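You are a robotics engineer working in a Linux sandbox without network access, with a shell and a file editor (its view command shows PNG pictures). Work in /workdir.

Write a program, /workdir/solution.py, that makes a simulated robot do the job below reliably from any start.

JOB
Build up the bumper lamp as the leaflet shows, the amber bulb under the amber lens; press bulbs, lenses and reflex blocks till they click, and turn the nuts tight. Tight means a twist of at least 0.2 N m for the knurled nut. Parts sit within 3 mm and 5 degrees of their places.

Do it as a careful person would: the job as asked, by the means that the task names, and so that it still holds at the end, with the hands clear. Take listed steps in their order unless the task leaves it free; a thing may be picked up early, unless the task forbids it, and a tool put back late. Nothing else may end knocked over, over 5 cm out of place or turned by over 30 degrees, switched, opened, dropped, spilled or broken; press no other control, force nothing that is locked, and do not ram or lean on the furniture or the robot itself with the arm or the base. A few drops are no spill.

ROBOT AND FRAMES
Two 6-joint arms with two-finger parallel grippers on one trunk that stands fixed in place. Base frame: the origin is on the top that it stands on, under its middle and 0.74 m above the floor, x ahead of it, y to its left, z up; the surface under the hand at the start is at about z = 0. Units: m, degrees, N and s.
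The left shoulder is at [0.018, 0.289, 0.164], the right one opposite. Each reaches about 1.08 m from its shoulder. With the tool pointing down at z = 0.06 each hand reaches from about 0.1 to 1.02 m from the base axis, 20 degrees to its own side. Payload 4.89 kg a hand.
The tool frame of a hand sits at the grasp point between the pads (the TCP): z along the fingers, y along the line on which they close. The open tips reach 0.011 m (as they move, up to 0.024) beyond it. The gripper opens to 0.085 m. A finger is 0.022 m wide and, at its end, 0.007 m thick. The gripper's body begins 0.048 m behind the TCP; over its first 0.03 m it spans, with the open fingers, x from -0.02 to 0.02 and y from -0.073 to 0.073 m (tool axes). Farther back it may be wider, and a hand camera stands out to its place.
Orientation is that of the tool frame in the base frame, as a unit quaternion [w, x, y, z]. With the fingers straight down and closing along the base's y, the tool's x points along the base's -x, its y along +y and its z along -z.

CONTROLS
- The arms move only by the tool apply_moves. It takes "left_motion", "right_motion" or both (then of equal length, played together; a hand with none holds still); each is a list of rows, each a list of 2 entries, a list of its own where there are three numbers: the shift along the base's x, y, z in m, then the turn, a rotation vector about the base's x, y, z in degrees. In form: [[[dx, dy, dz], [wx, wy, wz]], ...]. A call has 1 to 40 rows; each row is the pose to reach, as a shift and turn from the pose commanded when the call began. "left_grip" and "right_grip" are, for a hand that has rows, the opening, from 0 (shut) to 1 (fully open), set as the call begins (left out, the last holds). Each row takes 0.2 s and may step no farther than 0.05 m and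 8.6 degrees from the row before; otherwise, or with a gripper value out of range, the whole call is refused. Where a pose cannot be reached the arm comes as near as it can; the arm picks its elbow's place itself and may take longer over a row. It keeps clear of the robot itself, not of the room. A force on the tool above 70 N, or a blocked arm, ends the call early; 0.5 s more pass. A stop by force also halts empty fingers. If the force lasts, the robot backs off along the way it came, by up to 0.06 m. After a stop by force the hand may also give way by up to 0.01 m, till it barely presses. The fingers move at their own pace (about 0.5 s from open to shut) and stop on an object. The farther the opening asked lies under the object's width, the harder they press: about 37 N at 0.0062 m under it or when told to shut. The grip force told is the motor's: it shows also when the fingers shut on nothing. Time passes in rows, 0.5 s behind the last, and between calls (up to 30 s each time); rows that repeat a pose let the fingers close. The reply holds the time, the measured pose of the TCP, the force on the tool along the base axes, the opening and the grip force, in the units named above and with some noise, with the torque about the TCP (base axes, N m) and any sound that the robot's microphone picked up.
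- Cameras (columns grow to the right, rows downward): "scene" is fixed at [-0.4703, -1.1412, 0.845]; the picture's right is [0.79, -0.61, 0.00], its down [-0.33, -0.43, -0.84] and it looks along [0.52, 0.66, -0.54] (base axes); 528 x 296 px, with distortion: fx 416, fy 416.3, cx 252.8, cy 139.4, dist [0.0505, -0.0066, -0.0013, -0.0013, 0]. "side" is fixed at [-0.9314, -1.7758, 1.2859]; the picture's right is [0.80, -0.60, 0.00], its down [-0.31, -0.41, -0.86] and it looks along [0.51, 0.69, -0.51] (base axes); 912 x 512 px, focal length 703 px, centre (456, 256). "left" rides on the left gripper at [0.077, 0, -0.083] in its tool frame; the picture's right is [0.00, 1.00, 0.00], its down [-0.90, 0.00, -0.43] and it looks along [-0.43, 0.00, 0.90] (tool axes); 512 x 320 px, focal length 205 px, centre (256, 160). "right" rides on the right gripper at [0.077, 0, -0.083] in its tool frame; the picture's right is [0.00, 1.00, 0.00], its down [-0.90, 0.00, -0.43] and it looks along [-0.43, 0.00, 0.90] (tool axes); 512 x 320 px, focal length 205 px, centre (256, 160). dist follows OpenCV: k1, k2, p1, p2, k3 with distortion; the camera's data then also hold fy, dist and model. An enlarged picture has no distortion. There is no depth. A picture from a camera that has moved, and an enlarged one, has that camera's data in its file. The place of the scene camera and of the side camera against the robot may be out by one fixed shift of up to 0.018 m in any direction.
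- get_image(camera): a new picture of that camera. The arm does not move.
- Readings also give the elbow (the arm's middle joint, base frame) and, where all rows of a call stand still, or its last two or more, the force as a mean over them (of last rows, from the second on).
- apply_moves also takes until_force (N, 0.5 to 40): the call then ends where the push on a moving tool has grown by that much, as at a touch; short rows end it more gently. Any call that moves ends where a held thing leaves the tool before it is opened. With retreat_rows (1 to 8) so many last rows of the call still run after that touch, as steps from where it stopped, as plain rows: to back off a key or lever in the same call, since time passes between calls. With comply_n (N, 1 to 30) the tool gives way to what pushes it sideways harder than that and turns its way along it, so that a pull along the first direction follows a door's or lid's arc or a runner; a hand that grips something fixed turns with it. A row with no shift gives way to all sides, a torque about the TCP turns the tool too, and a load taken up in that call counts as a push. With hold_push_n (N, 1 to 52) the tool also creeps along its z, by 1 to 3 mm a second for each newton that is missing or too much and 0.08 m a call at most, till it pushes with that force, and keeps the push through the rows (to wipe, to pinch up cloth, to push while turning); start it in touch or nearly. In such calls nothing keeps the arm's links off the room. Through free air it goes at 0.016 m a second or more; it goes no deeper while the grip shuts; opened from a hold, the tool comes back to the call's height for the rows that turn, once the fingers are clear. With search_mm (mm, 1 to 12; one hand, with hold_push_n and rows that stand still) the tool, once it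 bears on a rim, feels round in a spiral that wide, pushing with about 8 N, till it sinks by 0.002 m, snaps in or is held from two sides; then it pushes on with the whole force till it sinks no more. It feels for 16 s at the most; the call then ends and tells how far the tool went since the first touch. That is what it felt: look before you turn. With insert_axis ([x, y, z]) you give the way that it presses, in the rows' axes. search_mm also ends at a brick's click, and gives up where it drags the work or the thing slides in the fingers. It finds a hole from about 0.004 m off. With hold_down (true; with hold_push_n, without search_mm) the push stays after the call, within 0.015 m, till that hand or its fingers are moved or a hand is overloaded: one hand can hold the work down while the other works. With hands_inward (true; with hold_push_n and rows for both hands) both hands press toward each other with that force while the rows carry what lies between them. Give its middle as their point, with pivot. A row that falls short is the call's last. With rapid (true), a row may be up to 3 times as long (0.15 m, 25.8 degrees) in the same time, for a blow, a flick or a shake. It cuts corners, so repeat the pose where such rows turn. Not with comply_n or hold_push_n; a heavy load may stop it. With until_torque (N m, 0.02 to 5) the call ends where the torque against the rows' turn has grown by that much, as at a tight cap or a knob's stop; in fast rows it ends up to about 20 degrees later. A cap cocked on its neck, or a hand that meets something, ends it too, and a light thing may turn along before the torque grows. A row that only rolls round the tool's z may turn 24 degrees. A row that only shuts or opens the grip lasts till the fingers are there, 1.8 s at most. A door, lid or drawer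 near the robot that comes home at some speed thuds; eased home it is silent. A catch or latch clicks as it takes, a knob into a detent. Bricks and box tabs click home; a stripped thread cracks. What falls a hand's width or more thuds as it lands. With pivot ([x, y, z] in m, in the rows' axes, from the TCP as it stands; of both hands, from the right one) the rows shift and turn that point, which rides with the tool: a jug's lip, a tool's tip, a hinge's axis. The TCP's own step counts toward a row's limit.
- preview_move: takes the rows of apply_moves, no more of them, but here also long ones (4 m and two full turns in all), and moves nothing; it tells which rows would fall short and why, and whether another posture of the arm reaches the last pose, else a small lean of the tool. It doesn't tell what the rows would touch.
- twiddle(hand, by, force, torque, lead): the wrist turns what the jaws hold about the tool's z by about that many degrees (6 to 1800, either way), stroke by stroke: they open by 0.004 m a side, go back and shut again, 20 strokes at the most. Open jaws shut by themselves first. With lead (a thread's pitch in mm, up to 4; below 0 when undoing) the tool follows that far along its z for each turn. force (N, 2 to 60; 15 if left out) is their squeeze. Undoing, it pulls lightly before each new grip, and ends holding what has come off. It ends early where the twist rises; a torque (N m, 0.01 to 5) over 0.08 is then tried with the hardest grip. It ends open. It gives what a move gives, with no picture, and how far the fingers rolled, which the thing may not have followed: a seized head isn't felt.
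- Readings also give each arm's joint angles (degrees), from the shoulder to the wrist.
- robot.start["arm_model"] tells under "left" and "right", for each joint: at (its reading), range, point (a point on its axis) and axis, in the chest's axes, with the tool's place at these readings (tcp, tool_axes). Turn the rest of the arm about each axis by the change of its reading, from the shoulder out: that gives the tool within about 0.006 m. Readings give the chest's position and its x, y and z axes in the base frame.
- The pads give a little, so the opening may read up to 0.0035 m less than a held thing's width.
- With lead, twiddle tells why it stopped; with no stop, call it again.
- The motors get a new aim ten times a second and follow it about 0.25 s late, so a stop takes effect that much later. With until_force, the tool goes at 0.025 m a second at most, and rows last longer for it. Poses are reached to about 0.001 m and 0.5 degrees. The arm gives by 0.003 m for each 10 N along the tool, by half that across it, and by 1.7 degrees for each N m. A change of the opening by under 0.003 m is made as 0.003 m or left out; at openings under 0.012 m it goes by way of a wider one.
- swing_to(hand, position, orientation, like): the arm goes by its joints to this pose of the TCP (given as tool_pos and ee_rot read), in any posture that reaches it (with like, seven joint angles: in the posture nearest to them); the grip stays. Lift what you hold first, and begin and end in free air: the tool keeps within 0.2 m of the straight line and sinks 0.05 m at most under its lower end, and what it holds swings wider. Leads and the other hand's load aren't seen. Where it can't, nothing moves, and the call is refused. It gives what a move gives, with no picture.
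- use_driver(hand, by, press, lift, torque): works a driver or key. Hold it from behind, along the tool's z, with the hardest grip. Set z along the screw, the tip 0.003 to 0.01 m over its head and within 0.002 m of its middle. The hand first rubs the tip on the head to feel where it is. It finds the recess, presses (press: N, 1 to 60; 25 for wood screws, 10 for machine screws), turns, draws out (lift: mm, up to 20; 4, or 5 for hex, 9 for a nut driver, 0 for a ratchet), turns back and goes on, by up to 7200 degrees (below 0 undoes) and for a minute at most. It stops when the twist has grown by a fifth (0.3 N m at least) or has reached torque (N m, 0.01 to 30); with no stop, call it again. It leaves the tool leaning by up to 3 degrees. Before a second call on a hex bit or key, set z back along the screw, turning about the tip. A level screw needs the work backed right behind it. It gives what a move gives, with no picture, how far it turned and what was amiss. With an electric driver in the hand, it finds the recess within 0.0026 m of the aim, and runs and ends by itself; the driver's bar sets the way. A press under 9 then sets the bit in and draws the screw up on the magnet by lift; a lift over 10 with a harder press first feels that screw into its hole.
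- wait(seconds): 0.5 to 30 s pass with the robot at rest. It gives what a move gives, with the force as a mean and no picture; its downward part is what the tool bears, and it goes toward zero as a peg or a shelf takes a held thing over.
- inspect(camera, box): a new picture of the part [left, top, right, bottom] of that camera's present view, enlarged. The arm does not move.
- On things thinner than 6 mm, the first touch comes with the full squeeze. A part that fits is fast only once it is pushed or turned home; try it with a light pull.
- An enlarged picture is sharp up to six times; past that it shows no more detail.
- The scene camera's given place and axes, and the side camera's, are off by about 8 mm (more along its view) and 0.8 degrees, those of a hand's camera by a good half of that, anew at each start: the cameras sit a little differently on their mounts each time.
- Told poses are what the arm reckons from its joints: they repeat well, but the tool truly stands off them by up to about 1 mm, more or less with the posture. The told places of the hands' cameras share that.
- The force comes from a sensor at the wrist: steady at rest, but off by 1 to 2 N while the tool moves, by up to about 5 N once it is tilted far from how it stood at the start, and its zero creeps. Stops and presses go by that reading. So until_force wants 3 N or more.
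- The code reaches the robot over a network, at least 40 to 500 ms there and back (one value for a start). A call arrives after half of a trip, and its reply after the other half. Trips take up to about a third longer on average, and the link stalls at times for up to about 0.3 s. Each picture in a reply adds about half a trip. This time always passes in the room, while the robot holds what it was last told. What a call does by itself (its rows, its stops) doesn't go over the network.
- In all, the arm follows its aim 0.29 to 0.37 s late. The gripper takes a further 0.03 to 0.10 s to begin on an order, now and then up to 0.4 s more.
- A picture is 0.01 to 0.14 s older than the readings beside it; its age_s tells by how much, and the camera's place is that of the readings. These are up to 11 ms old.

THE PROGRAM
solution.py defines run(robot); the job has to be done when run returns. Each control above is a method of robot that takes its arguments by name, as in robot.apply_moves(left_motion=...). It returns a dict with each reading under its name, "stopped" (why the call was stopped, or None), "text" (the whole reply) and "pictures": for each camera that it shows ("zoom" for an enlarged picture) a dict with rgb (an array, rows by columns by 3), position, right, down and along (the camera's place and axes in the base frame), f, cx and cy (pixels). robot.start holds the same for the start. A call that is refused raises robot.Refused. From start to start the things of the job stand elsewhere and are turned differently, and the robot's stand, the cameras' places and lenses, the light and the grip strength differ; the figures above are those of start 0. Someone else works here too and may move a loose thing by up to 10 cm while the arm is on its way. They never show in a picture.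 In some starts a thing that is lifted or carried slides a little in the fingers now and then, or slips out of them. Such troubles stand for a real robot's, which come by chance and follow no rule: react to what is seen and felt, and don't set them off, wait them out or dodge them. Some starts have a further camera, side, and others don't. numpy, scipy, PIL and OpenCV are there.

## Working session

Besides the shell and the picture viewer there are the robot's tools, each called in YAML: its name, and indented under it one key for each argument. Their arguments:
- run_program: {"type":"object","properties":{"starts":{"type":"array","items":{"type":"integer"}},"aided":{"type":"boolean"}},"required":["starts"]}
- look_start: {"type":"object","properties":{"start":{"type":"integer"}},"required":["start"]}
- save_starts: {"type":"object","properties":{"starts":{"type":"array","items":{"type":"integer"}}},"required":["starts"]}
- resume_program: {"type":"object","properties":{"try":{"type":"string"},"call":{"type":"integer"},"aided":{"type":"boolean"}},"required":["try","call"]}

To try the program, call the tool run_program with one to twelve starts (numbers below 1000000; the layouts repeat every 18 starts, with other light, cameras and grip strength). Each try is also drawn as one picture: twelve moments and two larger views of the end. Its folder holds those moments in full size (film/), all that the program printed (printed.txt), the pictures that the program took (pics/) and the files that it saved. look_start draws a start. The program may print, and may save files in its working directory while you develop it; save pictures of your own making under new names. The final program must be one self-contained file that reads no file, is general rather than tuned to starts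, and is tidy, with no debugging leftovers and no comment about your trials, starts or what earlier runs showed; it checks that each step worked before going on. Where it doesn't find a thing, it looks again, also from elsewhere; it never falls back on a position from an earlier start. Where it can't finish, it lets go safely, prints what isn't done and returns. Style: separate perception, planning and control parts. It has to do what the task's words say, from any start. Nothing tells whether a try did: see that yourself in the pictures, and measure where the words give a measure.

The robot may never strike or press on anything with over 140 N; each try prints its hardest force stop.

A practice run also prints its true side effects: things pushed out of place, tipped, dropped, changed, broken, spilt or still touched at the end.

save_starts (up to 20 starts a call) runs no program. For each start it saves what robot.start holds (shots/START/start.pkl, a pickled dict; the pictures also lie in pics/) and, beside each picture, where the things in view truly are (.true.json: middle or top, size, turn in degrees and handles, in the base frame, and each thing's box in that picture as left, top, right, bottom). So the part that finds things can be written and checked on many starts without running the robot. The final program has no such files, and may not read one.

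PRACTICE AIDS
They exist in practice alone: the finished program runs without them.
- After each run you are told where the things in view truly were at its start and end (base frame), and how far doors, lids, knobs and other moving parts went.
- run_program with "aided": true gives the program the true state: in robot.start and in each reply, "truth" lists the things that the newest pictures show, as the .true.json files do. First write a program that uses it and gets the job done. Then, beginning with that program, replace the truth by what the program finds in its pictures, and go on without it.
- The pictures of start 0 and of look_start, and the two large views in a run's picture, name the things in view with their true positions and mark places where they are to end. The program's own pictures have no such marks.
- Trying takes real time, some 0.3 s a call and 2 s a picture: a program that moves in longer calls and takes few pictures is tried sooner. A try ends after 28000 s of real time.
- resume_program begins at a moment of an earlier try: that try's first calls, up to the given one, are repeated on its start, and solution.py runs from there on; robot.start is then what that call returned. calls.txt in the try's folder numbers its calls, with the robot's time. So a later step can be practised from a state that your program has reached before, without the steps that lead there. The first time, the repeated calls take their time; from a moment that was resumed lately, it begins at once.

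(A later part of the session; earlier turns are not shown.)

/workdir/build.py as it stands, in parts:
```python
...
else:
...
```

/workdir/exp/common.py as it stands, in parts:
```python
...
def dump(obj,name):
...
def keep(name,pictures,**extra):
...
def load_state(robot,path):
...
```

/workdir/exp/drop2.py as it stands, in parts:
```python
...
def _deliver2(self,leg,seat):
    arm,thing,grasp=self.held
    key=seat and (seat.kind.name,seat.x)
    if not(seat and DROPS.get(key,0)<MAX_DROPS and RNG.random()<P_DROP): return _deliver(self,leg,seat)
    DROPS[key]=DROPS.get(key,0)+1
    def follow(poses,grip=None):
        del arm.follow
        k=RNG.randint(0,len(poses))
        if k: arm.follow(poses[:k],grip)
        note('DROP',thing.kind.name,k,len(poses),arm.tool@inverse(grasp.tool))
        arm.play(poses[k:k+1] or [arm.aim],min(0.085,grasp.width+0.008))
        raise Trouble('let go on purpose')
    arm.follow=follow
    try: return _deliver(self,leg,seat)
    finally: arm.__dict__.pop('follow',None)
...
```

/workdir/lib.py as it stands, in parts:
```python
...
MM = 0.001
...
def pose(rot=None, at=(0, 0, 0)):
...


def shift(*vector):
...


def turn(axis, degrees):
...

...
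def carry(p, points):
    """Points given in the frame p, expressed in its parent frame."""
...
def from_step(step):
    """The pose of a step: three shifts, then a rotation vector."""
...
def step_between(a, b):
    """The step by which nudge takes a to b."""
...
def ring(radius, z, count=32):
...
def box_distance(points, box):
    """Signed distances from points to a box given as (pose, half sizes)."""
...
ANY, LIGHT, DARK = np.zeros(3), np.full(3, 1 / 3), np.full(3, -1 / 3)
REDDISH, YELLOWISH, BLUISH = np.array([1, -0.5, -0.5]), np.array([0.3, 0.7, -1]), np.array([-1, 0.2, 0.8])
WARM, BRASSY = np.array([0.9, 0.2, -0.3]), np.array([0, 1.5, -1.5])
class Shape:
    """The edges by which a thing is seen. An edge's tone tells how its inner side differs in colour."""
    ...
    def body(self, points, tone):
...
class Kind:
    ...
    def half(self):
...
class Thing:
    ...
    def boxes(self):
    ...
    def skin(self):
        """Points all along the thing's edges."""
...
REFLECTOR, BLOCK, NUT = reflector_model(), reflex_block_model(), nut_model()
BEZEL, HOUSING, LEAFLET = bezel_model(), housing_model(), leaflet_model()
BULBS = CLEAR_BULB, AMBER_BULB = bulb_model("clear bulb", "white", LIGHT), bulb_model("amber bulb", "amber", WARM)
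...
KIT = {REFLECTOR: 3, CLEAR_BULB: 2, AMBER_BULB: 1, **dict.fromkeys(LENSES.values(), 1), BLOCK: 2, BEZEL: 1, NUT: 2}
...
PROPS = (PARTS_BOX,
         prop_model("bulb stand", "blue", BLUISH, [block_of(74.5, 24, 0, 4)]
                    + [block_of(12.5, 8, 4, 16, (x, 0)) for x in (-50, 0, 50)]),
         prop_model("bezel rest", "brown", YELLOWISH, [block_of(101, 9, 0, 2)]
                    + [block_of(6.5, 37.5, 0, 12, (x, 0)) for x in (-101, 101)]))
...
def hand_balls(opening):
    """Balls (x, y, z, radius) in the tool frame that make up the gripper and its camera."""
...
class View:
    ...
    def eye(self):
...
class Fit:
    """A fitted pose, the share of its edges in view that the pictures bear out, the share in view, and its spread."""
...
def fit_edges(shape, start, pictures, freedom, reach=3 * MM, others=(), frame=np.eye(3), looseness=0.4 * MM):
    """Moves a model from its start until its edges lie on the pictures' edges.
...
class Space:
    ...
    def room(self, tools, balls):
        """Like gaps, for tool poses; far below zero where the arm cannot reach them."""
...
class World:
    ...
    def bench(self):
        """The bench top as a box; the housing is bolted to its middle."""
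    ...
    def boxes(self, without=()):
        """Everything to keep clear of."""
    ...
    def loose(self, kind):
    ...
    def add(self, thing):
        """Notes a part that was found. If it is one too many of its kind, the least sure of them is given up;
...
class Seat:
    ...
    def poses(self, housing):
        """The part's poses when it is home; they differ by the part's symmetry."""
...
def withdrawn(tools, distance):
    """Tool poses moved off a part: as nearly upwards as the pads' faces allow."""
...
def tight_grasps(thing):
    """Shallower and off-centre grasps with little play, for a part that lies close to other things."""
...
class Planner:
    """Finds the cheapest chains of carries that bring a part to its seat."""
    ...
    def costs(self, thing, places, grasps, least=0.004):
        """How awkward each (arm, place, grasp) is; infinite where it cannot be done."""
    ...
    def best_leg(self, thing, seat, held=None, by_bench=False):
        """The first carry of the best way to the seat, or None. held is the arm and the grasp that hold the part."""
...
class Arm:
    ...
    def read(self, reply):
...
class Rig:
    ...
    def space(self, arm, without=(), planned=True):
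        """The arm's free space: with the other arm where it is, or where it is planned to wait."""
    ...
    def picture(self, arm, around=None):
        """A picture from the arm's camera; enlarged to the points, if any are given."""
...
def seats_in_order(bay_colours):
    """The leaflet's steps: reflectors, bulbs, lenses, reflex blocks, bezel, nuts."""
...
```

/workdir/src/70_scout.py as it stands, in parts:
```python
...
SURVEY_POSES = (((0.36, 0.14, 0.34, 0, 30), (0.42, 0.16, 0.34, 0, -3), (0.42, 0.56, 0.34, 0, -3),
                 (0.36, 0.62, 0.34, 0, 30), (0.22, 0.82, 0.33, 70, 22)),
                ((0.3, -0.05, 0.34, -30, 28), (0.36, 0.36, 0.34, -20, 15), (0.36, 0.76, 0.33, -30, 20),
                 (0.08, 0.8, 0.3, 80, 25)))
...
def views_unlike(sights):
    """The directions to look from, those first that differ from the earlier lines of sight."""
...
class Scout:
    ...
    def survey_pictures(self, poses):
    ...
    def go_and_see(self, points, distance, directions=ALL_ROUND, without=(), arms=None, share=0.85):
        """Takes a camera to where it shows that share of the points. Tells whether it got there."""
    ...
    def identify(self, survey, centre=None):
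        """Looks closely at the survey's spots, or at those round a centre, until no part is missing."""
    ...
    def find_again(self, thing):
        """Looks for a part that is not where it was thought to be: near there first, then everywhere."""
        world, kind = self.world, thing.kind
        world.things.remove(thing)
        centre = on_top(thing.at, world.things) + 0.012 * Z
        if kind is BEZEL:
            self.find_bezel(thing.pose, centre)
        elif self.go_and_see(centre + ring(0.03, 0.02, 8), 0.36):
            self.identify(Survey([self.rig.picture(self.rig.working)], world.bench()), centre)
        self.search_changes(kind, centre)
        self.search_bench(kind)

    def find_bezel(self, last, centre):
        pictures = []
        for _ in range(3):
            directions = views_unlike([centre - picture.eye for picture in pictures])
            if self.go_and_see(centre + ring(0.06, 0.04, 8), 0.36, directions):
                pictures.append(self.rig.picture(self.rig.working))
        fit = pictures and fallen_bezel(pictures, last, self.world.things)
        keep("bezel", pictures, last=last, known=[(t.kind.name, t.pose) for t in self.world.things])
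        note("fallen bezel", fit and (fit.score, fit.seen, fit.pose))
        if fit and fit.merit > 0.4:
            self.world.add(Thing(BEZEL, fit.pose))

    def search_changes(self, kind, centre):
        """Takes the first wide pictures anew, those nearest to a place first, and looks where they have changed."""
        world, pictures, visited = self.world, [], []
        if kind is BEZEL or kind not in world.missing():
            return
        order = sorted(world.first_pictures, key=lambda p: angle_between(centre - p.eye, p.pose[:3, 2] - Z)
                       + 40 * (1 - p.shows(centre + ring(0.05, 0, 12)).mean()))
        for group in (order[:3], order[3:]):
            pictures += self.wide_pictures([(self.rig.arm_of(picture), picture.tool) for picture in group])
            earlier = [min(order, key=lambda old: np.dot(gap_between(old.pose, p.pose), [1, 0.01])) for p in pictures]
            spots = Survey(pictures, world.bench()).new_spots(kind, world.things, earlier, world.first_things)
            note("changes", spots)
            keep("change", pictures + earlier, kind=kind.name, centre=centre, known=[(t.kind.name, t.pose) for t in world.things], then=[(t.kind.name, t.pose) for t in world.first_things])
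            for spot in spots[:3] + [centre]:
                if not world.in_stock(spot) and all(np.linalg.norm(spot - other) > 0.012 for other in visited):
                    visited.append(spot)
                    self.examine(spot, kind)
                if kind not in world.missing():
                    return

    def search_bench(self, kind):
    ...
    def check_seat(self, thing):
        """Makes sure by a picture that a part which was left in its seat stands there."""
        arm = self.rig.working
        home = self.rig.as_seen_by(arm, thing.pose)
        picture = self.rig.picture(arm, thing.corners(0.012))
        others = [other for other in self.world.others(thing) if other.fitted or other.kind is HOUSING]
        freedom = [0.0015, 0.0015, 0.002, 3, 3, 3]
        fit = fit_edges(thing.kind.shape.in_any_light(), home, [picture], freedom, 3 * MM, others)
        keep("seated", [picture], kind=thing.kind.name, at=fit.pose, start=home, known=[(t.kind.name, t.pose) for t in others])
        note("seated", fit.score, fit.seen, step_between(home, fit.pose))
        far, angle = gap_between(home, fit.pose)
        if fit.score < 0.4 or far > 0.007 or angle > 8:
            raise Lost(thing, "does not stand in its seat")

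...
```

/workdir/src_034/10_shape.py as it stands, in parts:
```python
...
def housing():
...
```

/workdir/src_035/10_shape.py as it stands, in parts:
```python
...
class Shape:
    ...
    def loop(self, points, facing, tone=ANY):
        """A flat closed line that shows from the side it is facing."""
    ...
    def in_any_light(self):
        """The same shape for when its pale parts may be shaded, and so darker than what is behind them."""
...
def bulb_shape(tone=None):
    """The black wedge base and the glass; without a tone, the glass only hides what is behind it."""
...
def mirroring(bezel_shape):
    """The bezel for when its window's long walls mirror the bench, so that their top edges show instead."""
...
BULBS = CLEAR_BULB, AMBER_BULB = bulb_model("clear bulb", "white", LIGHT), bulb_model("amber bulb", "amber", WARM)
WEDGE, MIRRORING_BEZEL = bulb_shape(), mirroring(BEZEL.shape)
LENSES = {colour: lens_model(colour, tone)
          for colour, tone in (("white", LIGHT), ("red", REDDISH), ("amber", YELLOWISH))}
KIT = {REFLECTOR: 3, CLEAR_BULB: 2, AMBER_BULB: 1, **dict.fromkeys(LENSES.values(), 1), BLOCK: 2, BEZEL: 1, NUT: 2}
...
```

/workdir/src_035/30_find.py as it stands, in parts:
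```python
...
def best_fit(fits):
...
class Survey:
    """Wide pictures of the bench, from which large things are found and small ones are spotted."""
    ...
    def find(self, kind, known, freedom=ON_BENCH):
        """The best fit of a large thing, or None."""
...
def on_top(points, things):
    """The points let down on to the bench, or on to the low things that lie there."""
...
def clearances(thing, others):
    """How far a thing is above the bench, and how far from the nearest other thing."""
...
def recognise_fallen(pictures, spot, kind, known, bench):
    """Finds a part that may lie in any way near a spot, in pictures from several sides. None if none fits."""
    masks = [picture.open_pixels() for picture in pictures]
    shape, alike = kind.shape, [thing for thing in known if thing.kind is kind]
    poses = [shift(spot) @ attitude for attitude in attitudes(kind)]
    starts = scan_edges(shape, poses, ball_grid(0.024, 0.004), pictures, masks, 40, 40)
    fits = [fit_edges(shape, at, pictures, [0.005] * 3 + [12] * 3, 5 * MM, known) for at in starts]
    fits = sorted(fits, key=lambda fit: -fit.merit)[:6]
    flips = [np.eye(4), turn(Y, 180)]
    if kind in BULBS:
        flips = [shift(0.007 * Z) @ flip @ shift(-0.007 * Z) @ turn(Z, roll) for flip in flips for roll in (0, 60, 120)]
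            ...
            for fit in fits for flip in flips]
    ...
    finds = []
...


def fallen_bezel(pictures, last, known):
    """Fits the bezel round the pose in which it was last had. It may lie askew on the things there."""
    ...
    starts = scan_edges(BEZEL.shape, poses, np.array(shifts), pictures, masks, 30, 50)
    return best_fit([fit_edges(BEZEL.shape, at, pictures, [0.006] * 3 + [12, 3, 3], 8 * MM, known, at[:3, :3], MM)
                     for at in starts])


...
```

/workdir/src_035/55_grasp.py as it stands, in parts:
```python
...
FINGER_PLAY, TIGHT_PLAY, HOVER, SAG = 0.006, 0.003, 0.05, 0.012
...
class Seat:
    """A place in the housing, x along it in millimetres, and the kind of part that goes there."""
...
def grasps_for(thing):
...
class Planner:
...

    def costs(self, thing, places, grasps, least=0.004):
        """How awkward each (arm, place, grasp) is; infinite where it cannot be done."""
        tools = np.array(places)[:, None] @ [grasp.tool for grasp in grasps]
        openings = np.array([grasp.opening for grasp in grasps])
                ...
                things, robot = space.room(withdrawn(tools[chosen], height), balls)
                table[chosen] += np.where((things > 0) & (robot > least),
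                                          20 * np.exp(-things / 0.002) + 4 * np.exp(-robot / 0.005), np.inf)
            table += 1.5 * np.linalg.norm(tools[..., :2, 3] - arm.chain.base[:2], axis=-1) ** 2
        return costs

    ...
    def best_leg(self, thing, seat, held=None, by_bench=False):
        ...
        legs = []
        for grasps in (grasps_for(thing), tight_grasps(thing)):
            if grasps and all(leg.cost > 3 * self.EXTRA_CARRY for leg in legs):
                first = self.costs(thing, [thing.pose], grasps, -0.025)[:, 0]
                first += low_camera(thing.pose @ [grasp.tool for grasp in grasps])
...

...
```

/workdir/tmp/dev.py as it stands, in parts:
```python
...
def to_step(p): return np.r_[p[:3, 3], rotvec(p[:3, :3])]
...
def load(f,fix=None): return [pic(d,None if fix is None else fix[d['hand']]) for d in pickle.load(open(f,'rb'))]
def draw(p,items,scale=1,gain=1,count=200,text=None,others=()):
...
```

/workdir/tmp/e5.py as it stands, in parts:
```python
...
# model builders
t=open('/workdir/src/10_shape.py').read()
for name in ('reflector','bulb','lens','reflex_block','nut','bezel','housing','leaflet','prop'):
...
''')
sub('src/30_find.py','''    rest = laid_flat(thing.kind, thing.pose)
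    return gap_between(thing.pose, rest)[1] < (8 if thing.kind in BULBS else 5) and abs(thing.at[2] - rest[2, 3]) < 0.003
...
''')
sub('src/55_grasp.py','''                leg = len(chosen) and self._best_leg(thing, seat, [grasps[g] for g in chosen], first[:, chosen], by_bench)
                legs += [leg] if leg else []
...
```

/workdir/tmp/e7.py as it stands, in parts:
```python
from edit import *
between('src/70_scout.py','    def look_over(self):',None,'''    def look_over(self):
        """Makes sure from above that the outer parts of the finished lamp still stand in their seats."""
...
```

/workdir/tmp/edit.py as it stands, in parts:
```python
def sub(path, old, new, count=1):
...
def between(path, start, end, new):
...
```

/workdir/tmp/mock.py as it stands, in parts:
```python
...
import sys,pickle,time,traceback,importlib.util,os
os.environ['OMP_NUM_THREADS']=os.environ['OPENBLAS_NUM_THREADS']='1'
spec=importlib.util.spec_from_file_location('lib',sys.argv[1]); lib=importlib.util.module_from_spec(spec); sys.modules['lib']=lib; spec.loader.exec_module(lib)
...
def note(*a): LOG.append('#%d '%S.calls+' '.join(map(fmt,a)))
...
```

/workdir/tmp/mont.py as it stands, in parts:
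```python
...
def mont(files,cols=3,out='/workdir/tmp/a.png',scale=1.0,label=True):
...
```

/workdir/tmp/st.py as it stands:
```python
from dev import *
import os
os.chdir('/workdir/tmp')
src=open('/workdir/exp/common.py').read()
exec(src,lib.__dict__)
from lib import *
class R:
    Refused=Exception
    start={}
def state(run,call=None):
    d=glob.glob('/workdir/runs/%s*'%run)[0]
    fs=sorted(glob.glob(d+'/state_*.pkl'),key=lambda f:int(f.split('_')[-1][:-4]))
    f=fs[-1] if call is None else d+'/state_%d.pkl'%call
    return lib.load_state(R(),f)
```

View /workdir/tmp/a.png

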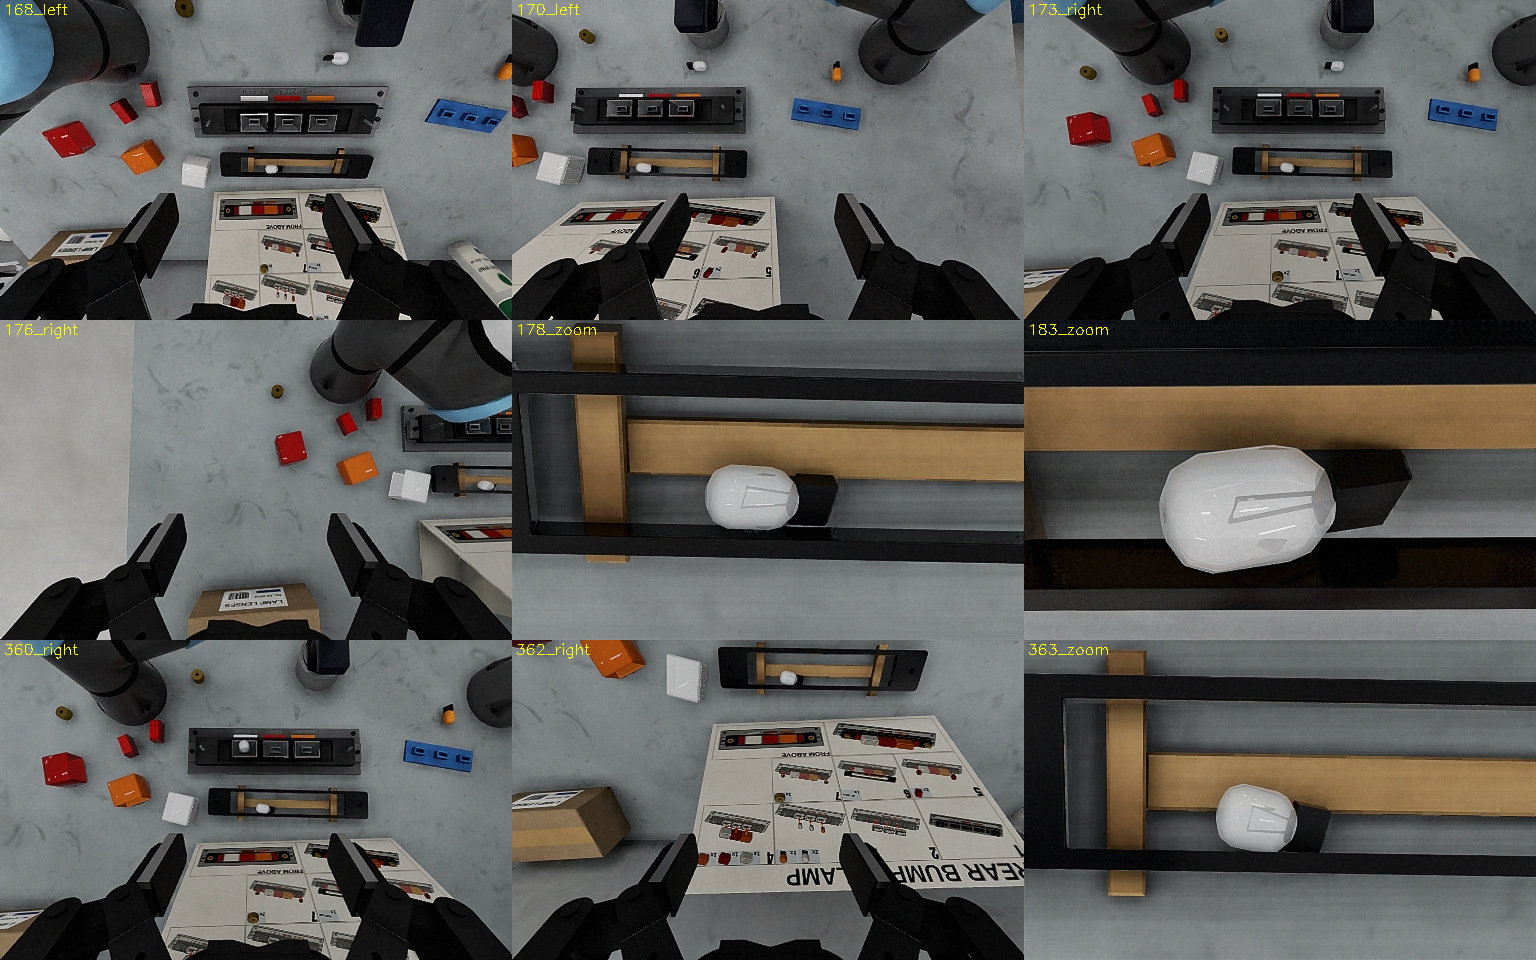

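```bash
cd /workdir/tmp && cat > t50.py <<'EOF'
"""random landings: how often is there no grasp?  usage: t50.py seed count out"""
import os
os.environ['OMP_NUM_THREADS']=os.environ['OPENBLAS_NUM_THREADS']='1'
from st import *
cv2.setNumThreads(1)
rng=np.random.default_rng(int(sys.argv[1]))
files=sorted(glob.glob('/workdir/runs/03[34]_start4*/state_*.pkl'))
def pen(t,others):
    sk=t.skin(); return min([1]+[box_distance(sk,b).min() for o in others for b in o.boxes()]+[min(box_distance(o.skin(),b).min() for b in t.boxes()) for o in others if o.kind in KIT])
out=[]
while len(out)<int(sys.argv[2]):
    f=files[rng.integers(len(files))]; rig=lib.load_state(R(),f); w=rig.world
    seats=seats_in_order(w.bay_colours)[sum(t.fitted for t in w.things):]
    if not seats or seats[0].kind is BEZEL or not w.loose(seats[0].kind): continue
    seat=seats[0]; t=w.loose(seat.kind)[0]; home=seat.poses(w.housing.pose)[0][:3,3]
    u=rng.choice([0,1,rng.random(),rng.random()]); at=(t.at*(1-u)+home*u)*[1,1,0]
    rests=t.kind.rests+[r@turn(X,180) for r in t.kind.rests if t.kind not in BULBS]
    rest=turn(Z,rng.uniform(-180,180))@rests[rng.integers(len(rests))]
    others=w.others(t)
    def free(p):
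        t.pose=shift(p)@rest
        return pen(t,[o for o in others if np.linalg.norm(o.at-p)<.4])>0.0003 and min(np.linalg.norm(p[:2]-a.chain.base[:2]) for a in rig.arms)>.077+t.kind.half[:2].min() and np.linalg.norm(p[:2])>.055+t.kind.half[:2].min()
    for k in range(200):
        p=at+np.r_[rng.normal(0,.03+k*.001,2),0]
        if free(p): break
    else: continue
    d=np.r_[rng.normal(0,.03,2),0]; n=int(np.linalg.norm(d)/.001)+1
    for k in range(n):
        if not free(p+d/n): break
        p=p+d/n
    free(p); t.top_known=True
    t0=time.time(); leg=Planner(rig).best_leg(t,seat)
    near=min(others,key=lambda o:pen(t,[o]))
    out.append((f,w.things.index(t),t.pose,leg and leg.cost))
    if leg is None: print(len(out),f[14:],t.kind.name,(to_step(t.pose)*U).round(),t.pose[2,:3],near.kind.name,round(pen(t,[near])*1000,1),flush=True)
pickle.dump(out,open(sys.argv[3],'wb'))
print('none',sum(o[3] is None for o in out),'of',len(out))
EOF
(timeout 560 python3 t50.py 1 110 land1.pkl > l1.txt 2>&1 &); timeout 560 python3 t50.py 2 110 land2.pkl; sleep 15; cat l1.txt
```

```text
45 034_start410/state_473.pkl nut [ 308.   77.    8.  114. -139.   -0.] [ 0.  0. -1.] housing 0.5
51 033_start403/state_443.pkl nut [ 282. -303.    8.   75. -163.   -0.] [ 0.  0. -1.] housing 50.0
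73 034_start408/state_429.pkl nut [ 305. -259.    8.  149.  100.    0.] [ 0.  0. -1.] nut 100.9
94 034_start411/state_508.pkl nut [245. -48.   8. 180. -12.  -0.] [ 0.  0. -1.] housing 0.3
none 4 of 110
5 033_start400/state_452.pkl nut [ 285.  -98.    8.  150. -100.   -0.] [ 0.  0. -1.] housing 45.9
37 033_start400/state_452.pkl nut [339.  -1.   7.  64. 168.   0.] [ 0.  0. -1.] housing 31.2
39 033_start406/state_433.pkl nut [ 308. -326.    8.   60. -170.   -0.] [ 0.  0. -1.] housing 0.4
69 033_start403/state_443.pkl nut [ 277. -253.    8.  171.   57.    0.] [ 0.  0. -1.] housing 0.5
85 034_start416/state_512.pkl nut [255.  28.   7. 179.  14.   0.] [ 0.  0. -1.] housing 18.7
99 034_start416/state_512.pkl nut [229.  46.   8. 130. 124.   0.] [ 0.  0. -1.] housing 0.3
106 034_start410/state_452.pkl nut [ 311. -272.    8.    3. -180.   -0.] [ 0.  0. -1.] housing 22.8
none 7 of 110
```

```bash
cd /workdir/tmp && cat > t51.py <<'EOF'
from st import *
rig=state('037_start602'); w=rig.world; t=w.things[-1]; t.pose=from_step(np.array([322.2,-118.6,11.2,73.0,2.8,-20.0])/U)
for name,p in (('last',t.pose),('refit',from_step(np.array([321.4,-118.9,13.0,2.77,-96.78,129.62])/U))):
    t.pose=p; P=Planner(rig); print(name,t.pose[:3,2],t.skin()[:,2].min())
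    gs=tight_grasps(t); c=P.costs(t,[t.pose],gs,-0.025)[:,0]; print(len(gs),np.isfinite(c).sum(axis=1))
    for arm in rig.arms:
        sp=rig.space(arm,[t]); res=[]
        for g in gs:
            tool=t.pose@g.tool
            if tool[2,2]>-.47: continue
            b=hand_balls(g.opening); b[b[:,3]>.005,3]+=.003
            th,ro=sp.room(withdrawn(tool[None],.003),b); res.append((th[0],ro[0],g))
        res.sort(key=lambda r:-r[0])
        for th,ro,g in res[:4]:
            tool=withdrawn(t.pose@g.tool,.003); b=hand_balls(g.opening); pts=carry(tool,b[:,:3])
            near=sorted([(round(1000*min((box_distance(pts,x)-b[:,3]).min() for x in o.boxes()),1),o.kind.name) for o in w.others(t)]+[(round(1000*(pts[:,2]-b[:,3]).min(),1),'bench')])[:3]
            print(arm.hand,round(th*1000,1),round(ro*1000),g.width,g.cost,tool[:3,2],near)
EOF
python3 t51.py
```

```text
last [-0.16 -0.94  0.3 ] 0.0006815093589166276
288 [0 0]
left -0.6 26 0.042 8.7 [ 0.53 -0.34 -0.78] [(np.float64(0.6), 'bezel'), (np.float64(0.6), 'bezel rest'), (np.float64(2.4), 'bench')]
left -0.8 74 0.042 9.149999999999999 [ 0.29 -0.33 -0.9 ] [(np.float64(-0.8), 'bezel rest'), (np.float64(1.0), 'bench'), (np.float64(2.1), 'bezel')]
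left -0.8 74 0.042 9.149999999999999 [ 0.29 -0.33 -0.9 ] [(np.float64(-0.8), 'bezel rest'), (np.float64(1.0), 'bench'), (np.float64(2.1), 'bezel')]
left -0.8 91 0.042 9.149999999999999 [-0.05 -0.29 -0.95] [(np.float64(-0.8), 'bezel'), (np.float64(2.1), 'bezel rest'), (np.float64(3.9), 'bench')]
right -0.6 29 0.042 8.7 [ 0.53 -0.34 -0.78] [(np.float64(0.6), 'bezel'), (np.float64(0.6), 'bezel rest'), (np.float64(2.4), 'bench')]
right -0.8 44 0.042 9.149999999999999 [ 0.29 -0.33 -0.9 ] [(np.float64(-0.8), 'bezel rest'), (np.float64(1.0), 'bench'), (np.float64(2.1), 'bezel')]
right -0.8 44 0.042 9.149999999999999 [ 0.29 -0.33 -0.9 ] [(np.float64(-0.8), 'bezel rest'), (np.float64(1.0), 'bench'), (np.float64(2.1), 'bezel')]
right -0.8 62 0.042 9.149999999999999 [-0.05 -0.29 -0.95] [(np.float64(-0.8), 'bezel'), (np.float64(2.1), 'bezel rest'), (np.float64(3.9), 'bench')]
refit [-0.16 -0.94  0.3 ] 0.0025294735190789404
288 [3 3]
left 1.0 74 0.042 9.149999999999999 [ 0.29 -0.34 -0.9 ] [(np.float64(1.0), 'bezel rest'), (np.float64(2.8), 'bench'), (np.float64(2.8), 'bezel')]
left 1.0 74 0.042 9.149999999999999 [ 0.29 -0.34 -0.9 ] [(np.float64(1.0), 'bezel rest'), (np.float64(2.8), 'bench'), (np.float64(2.8), 'bezel')]
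left 0.9 27 0.042 8.7 [ 0.52 -0.34 -0.78] [(np.float64(1.3), 'bezel'), (np.float64(2.3), 'bezel rest'), (np.float64(4.1), 'bench')]
left -0.1 91 0.042 9.149999999999999 [-0.05 -0.3  -0.95] [(np.float64(-0.1), 'bezel'), (np.float64(3.8), 'bezel rest'), (np.float64(5.6), 'bench')]
right 1.0 44 0.042 9.149999999999999 [ 0.29 -0.34 -0.9 ] [(np.float64(1.0), 'bezel rest'), (np.float64(2.8), 'bench'), (np.float64(2.8), 'bezel')]
right 1.0 44 0.042 9.149999999999999 [ 0.29 -0.34 -0.9 ] [(np.float64(1.0), 'bezel rest'), (np.float64(2.8), 'bench'), (np.float64(2.8), 'bezel')]
right 0.9 29 0.042 8.7 [ 0.52 -0.34 -0.78] [(np.float64(1.3), 'bezel'), (np.float64(2.3), 'bezel rest'), (np.float64(4.1), 'bench')]
right -0.1 62 0.042 9.149999999999999 [-0.05 -0.3  -0.95] [(np.float64(-0.1), 'bezel'), (np.float64(3.8), 'bezel rest'), (np.float64(5.6), 'bench')]
```

```bash
cd /workdir && grep -h "fallen bezel" runs/0[23]*/log.txt | awk '{s=substr($5,2); printf "%.2f(z%s) ", s*sqrt($6), $9}'; echo; cd tmp; cat > t52.py <<'EOF'
from dev import *
K={k.name:k for k in list(KIT)+[BEZEL,HOUSING,LEAFLET]+list(PROPS)}
ims=[]
pts=np.r_[ring(12.1, 0), ring(12.9, 0.8), ring(12.9, 14.2), ring(12.1, 15)]
for s in (600,603,604,605):
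    ps=[p for p in load('/workdir/runs/037_start%d/kept.pkl'%s) if p.name=='seated'][-8:]
    for p in ps:
        e=p.extra
        if e['kind']=='bezel': ims.append(draw(p,[]))
        if e['kind']!='nut': continue
        others=[Thing(K[k],at) for k,at in e['known']]; r=[]
        for tone in (BRASSY,ANY,WARM,YELLOWISH):
            sh=Shape(7.5).body(pts,tone)
            r.append([round(fit_edges(sh,e['start']@shift(d),[p],[0.0015, 0.0015, 0.002, 3, 3, 3],3*MM,others).score,2) for d in ([0,0,0],[.02,0,0],[0,.03,0])])
        print(s,r); ims.append(draw(p,[(NUT.shape,e['at'])],count=40))
mont(ims,4,scale=0.7)
EOF
python3 t52.py
```

```text
0.89(z58.6) 0.95(z14.2) 0.96(z13.7) 0.93(z12.2) 0.97(z11.9) 0.90(z11.1) 0.00(z) 0.97(z11.7) 0.97(z12.2) 0.52(z35.0) 0.59(z26.1) 0.62(z26.1) 0.60(z25.6) 0.61(z26.1) 0.58(z25.5) 0.60(z25.9) 0.57(z32.2) 0.91(z57.5) 0.66(z37.0) 
600 [[0.47, 0.03, 0.0], [0.57, 0.05, 0.14], [0.47, 0.03, 0.13], [0.44, 0.02, 0.0]]
600 [[0.47, 0.0, 0.0], [0.51, 0.04, 0.08], [0.47, 0.0, 0.02], [0.43, 0.0, 0.0]]
603 [[0.47, 0.02, 0.0], [0.55, 0.04, 0.14], [0.41, 0.03, 0.12], [0.44, 0.01, 0.0]]
603 [[0.45, 0.0, 0.0], [0.61, 0.09, 0.07], [0.5, 0.05, 0.05], [0.42, 0.0, 0.0]]
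604 [[0.46, 0.02, 0.01], [0.58, 0.09, 0.11], [0.49, 0.01, 0.06], [0.43, 0.01, 0.0]]
604 [[0.42, 0.04, 0.01], [0.46, 0.07, 0.18], [0.45, 0.06, 0.17], [0.39, 0.02, 0.0]]
605 [[0.44, 0.03, 0.02], [0.57, 0.07, 0.08], [0.48, 0.05, 0.05], [0.41, 0.02, 0.01]]
605 [[0.39, 0.02, 0.03], [0.6, 0.11, 0.11], [0.51, 0.02, 0.06], [0.34, 0.02, 0.01]]
```

View /workdir/tmp/a.png

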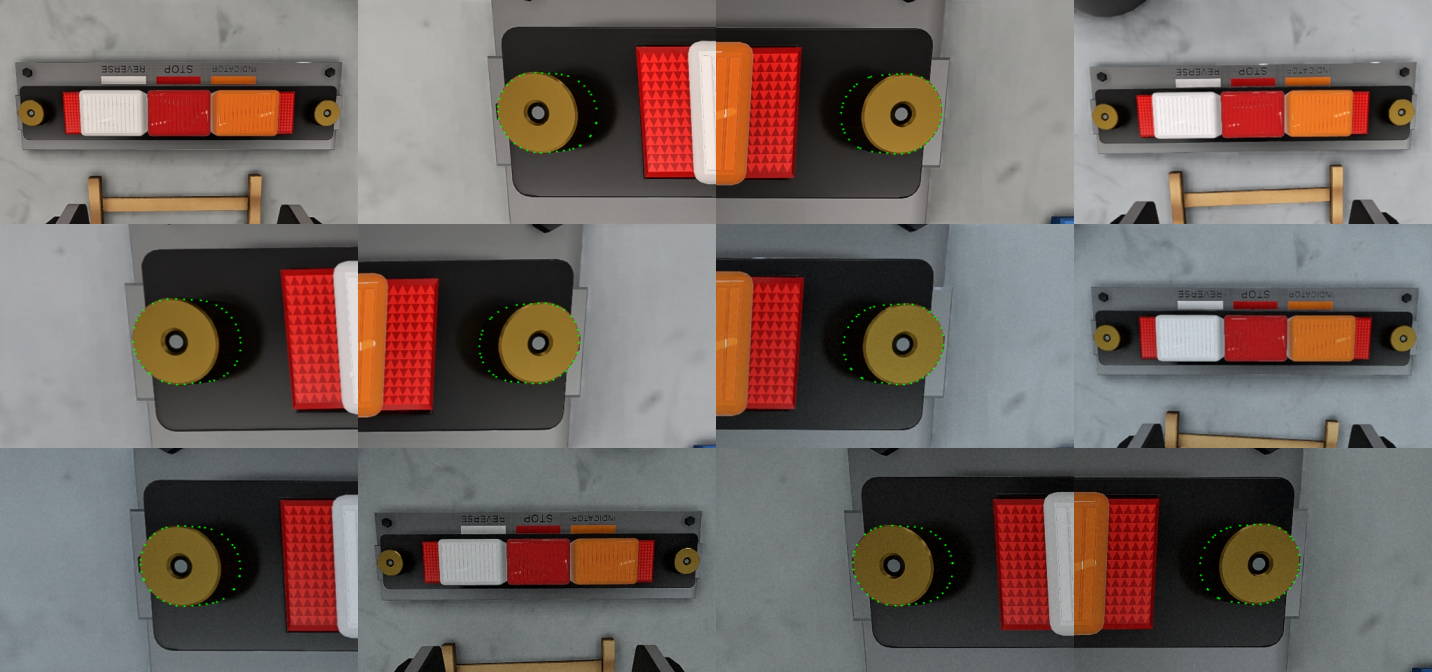

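```bash
cd /workdir/tmp && cat > e8.py <<'EOF'
from edit import *
sub('src/10_shape.py','''WEDGE, MIRRORING_BEZEL = bulb_shape(), mirroring(BEZEL.shape)
''','''WEDGE, MIRRORING_BEZEL = bulb_shape(), mirroring(BEZEL.shape)
NUT_TOP = Shape(7.5).loop(ring(12.6, 14.6), Z, BRASSY)  # all that shows of a nut whose side mirrors the bezel
''')
sub('src/70_scout.py','''        freedom = [0.0015, 0.0015, 0.002, 3, 3, 3]
        fit = fit_edges(thing.kind.shape.in_any_light(), home, [picture], freedom, 3 * MM, others)
''','''        shape = NUT_TOP if thing.kind is NUT else thing.kind.shape.in_any_light()
        fit = fit_edges(shape, home, [picture], [0.0015, 0.0015, 0.002, 3, 3, 3], 3 * MM, others)
''')
# the bezel
sub('src/30_find.py','''    return best_fit([fit_edges(BEZEL.shape, at, pictures, [0.006] * 3 + [12, 3, 3], 8 * MM, known, at[:3, :3], MM)
                     for at in starts])
''','''    fits = [fit_edges(BEZEL.shape, at, pictures, [0.006] * 3 + [12, 3, 3], 8 * MM, known, at[:3, :3], MM)
            for at in starts]
    return best_fit([Fit(last)] + [fit for fit in fits if min(clearances(Thing(BEZEL, fit.pose), known)) > -0.004])
''')
between('src/70_scout.py','        centre = on_top(thing.at, world.things) + 0.012 * Z\n','    def search_changes(','''        centre = on_top(thing.at, world.things) + 0.012 * Z
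        if kind is BEZEL:
            self.find_bezel(thing.pose)
        elif self.go_and_see(centre + ring(0.03, 0.02, 8), 0.36):
            self.identify(Survey([self.rig.picture(self.rig.working)], world.bench()), centre)
        self.search_changes(kind, centre)
        self.search_bench(kind)

    def find_bezel(self, last):
        """Looks for the bezel round its last pose and, unless it plainly lies there, all over the bench."""
        fit = self.bezel_near(last)
        if fit.merit < 0.8:
            rough = Survey(self.survey_pictures(SURVEY_POSES[0]), self.world.bench()).find(BEZEL, self.world.things)
            fit = best_fit([fit, self.bezel_near(rough.pose)]) if rough else fit
        if fit.merit > 0.4:
            self.world.add(Thing(BEZEL, fit.pose))

    def bezel_near(self, at):
        centre, pictures = on_top(at[:3, 3], self.world.things) + 0.012 * Z, []
        for _ in range(3):
            directions = views_unlike([centre - picture.eye for picture in pictures])
            if self.go_and_see(centre + ring(0.06, 0.04, 8), 0.36, directions):
                pictures.append(self.rig.picture(self.rig.working))
        fit = fallen_bezel(pictures, at, self.world.things) if pictures else Fit(at)
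        keep("bezel", pictures, last=at, known=[(t.kind.name, t.pose) for t in self.world.things])
        note("fallen bezel", (fit.score, fit.seen, fit.pose))
        return fit

''')
# nuts are alike at both ends
sub('src/30_find.py','''    flips = [np.eye(4), turn(Y, 180)]
    if kind in BULBS:''','''    flips = [np.eye(4)] if kind is NUT else [np.eye(4), turn(Y, 180)]
    if kind in BULBS:''')
# last resort
sub('src/55_grasp.py','''    def costs(self, thing, places, grasps, least=0.004):
        """How awkward each (arm, place, grasp) is; infinite where it cannot be done."""
''','''    def costs(self, thing, places, grasps, least=0.004, brush=0.0):
        """How awkward each (arm, place, grasp) is; infinite where it cannot be done.

        The arm keeps the least room to the robot. At a high cost, the hand may brush things by that much.
        """
''')
sub('src/55_grasp.py','''                table[chosen] += np.where((things > 0) & (robot > least),
                                          20 * np.exp(-things / 0.002) + 4 * np.exp(-robot / 0.005), np.inf)
''','''                cramp = 20 * np.exp(-things / 0.002) + 30 * (things < 0) + 4 * np.exp(-robot / 0.005)
                table[chosen] += np.where((things > -brush * (height < HOVER)) & (robot > least), cramp, np.inf)
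''')
sub('src/55_grasp.py','''        for grasps in (grasps_for(thing), tight_grasps(thing)):
''','''        for grasps, brush in ((grasps_for(thing), 0.0), (tight_grasps(thing), 0.003)):
''')
sub('src/55_grasp.py','grasps, -0.025)[:, 0]','grasps, -0.025, brush)[:, 0]')
EOF
python3 e8.py; cd ..; python3 build.py lib; python3 tmp/lint.py | grep -v "undefined .* top"; cd tmp; cat > t53.py <<'EOF'
from st import *
K=lib.KINDS
for s in (600,603,604,605):
    for p in [p for p in load('/workdir/runs/037_start%d/kept.pkl'%s) if p.name=='seated'][-2:]:
        e=p.extra; others=[Thing(K[k],at) for k,at in e['known']]
        f=fit_edges(NUT_TOP,e['start'],[p],[0.0015, 0.0015, 0.002, 3, 3, 3],3*MM,others); print(round(f.score,2),step_between(e['start'],f.pose)*U)
rig=state('037_start602'); w=rig.world; t=w.things[-1]; t.pose=from_step(np.array([322.2,-118.6,11.2,73.0,2.8,-20.0])/U)
leg=Planner(rig).best_leg(t,Seat(CLEAR_BULB,0)); print(leg and (leg.arm.hand,leg.cost,to_step(leg.grasp.tool)*U))
ps=[p for p in load('/workdir/runs/037_start601/kept.pkl') if p.name=='bezel']
for k in range(0,9,3):
    e=ps[k].extra; f=fallen_bezel(ps[k:k+3],e['last'],[Thing(K[k],at) for k,at in e['known']]); print(f.merit,to_step(f.pose)*U)
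EOF
python3 t53.py 2>&1 | tail -20
```

```text
2585 lines
0.02 [-0.04 -0.49 -0.38  0.05  0.03  0.05]
0.75 [ 0.28 -0.5   1.89  0.24  0.1  -0.14]
0.67 [ 0.11  0.3   1.38 -0.56 -0.42 -0.17]
0.74 [ 0.18 -0.15  1.34  1.1  -0.47 -0.02]
0.0 [0. 0. 0. 0. 0. 0.]
0.54 [-0.16  0.11  1.34 -0.71 -0.78  0.03]
0.81 [ 0.13  0.51  1.41 -0.83  0.31  0.36]
0.74 [ 0.41 -0.11  1.34  1.23 -0.44 -0.17]
('left', np.float64(89.38293585492016), array([-19.02,  15.2 ,   0.  ,  84.02,  38.11,  38.11]))
0.9750213018681826 [420.43 -84.46  12.19  10.64  10.22  85.4 ]
0.49251746295615134 [251.45 -56.87  73.41  -0.88  -1.45 -89.86]
0.499693180739064 [250.76 -53.09  52.53  -4.46  11.94 -89.3 ]
```

```bash
cd /workdir && sed -i 's/ring(12.6, 14.6), Z, BRASSY/ring(12.7, 15), Z, BRASSY/' src/10_shape.py && sed -i 's/RNG.random()<P_DROP)/(RNG.random()<P_DROP or thing.kind is BEZEL))/; s/k=RNG.randint(0,len(poses))/k=RNG.choice([RNG.randint(0,len(poses)),max(0,len(poses)-RNG.randint(0,3))])/' exp/drop2.py && python3 - <<'EOF'
t=open('/workdir/exp/drop2.py').read()
t+='''
_print=print
def print(text):
    if 'on purpose' not in text and 'slipped out' not in text: _print(text)
'''
open('/workdir/exp/drop2.py','w').write(t)
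EOF
python3 build.py exp/common.py exp/drop2.py
```

```text
(no output)
```

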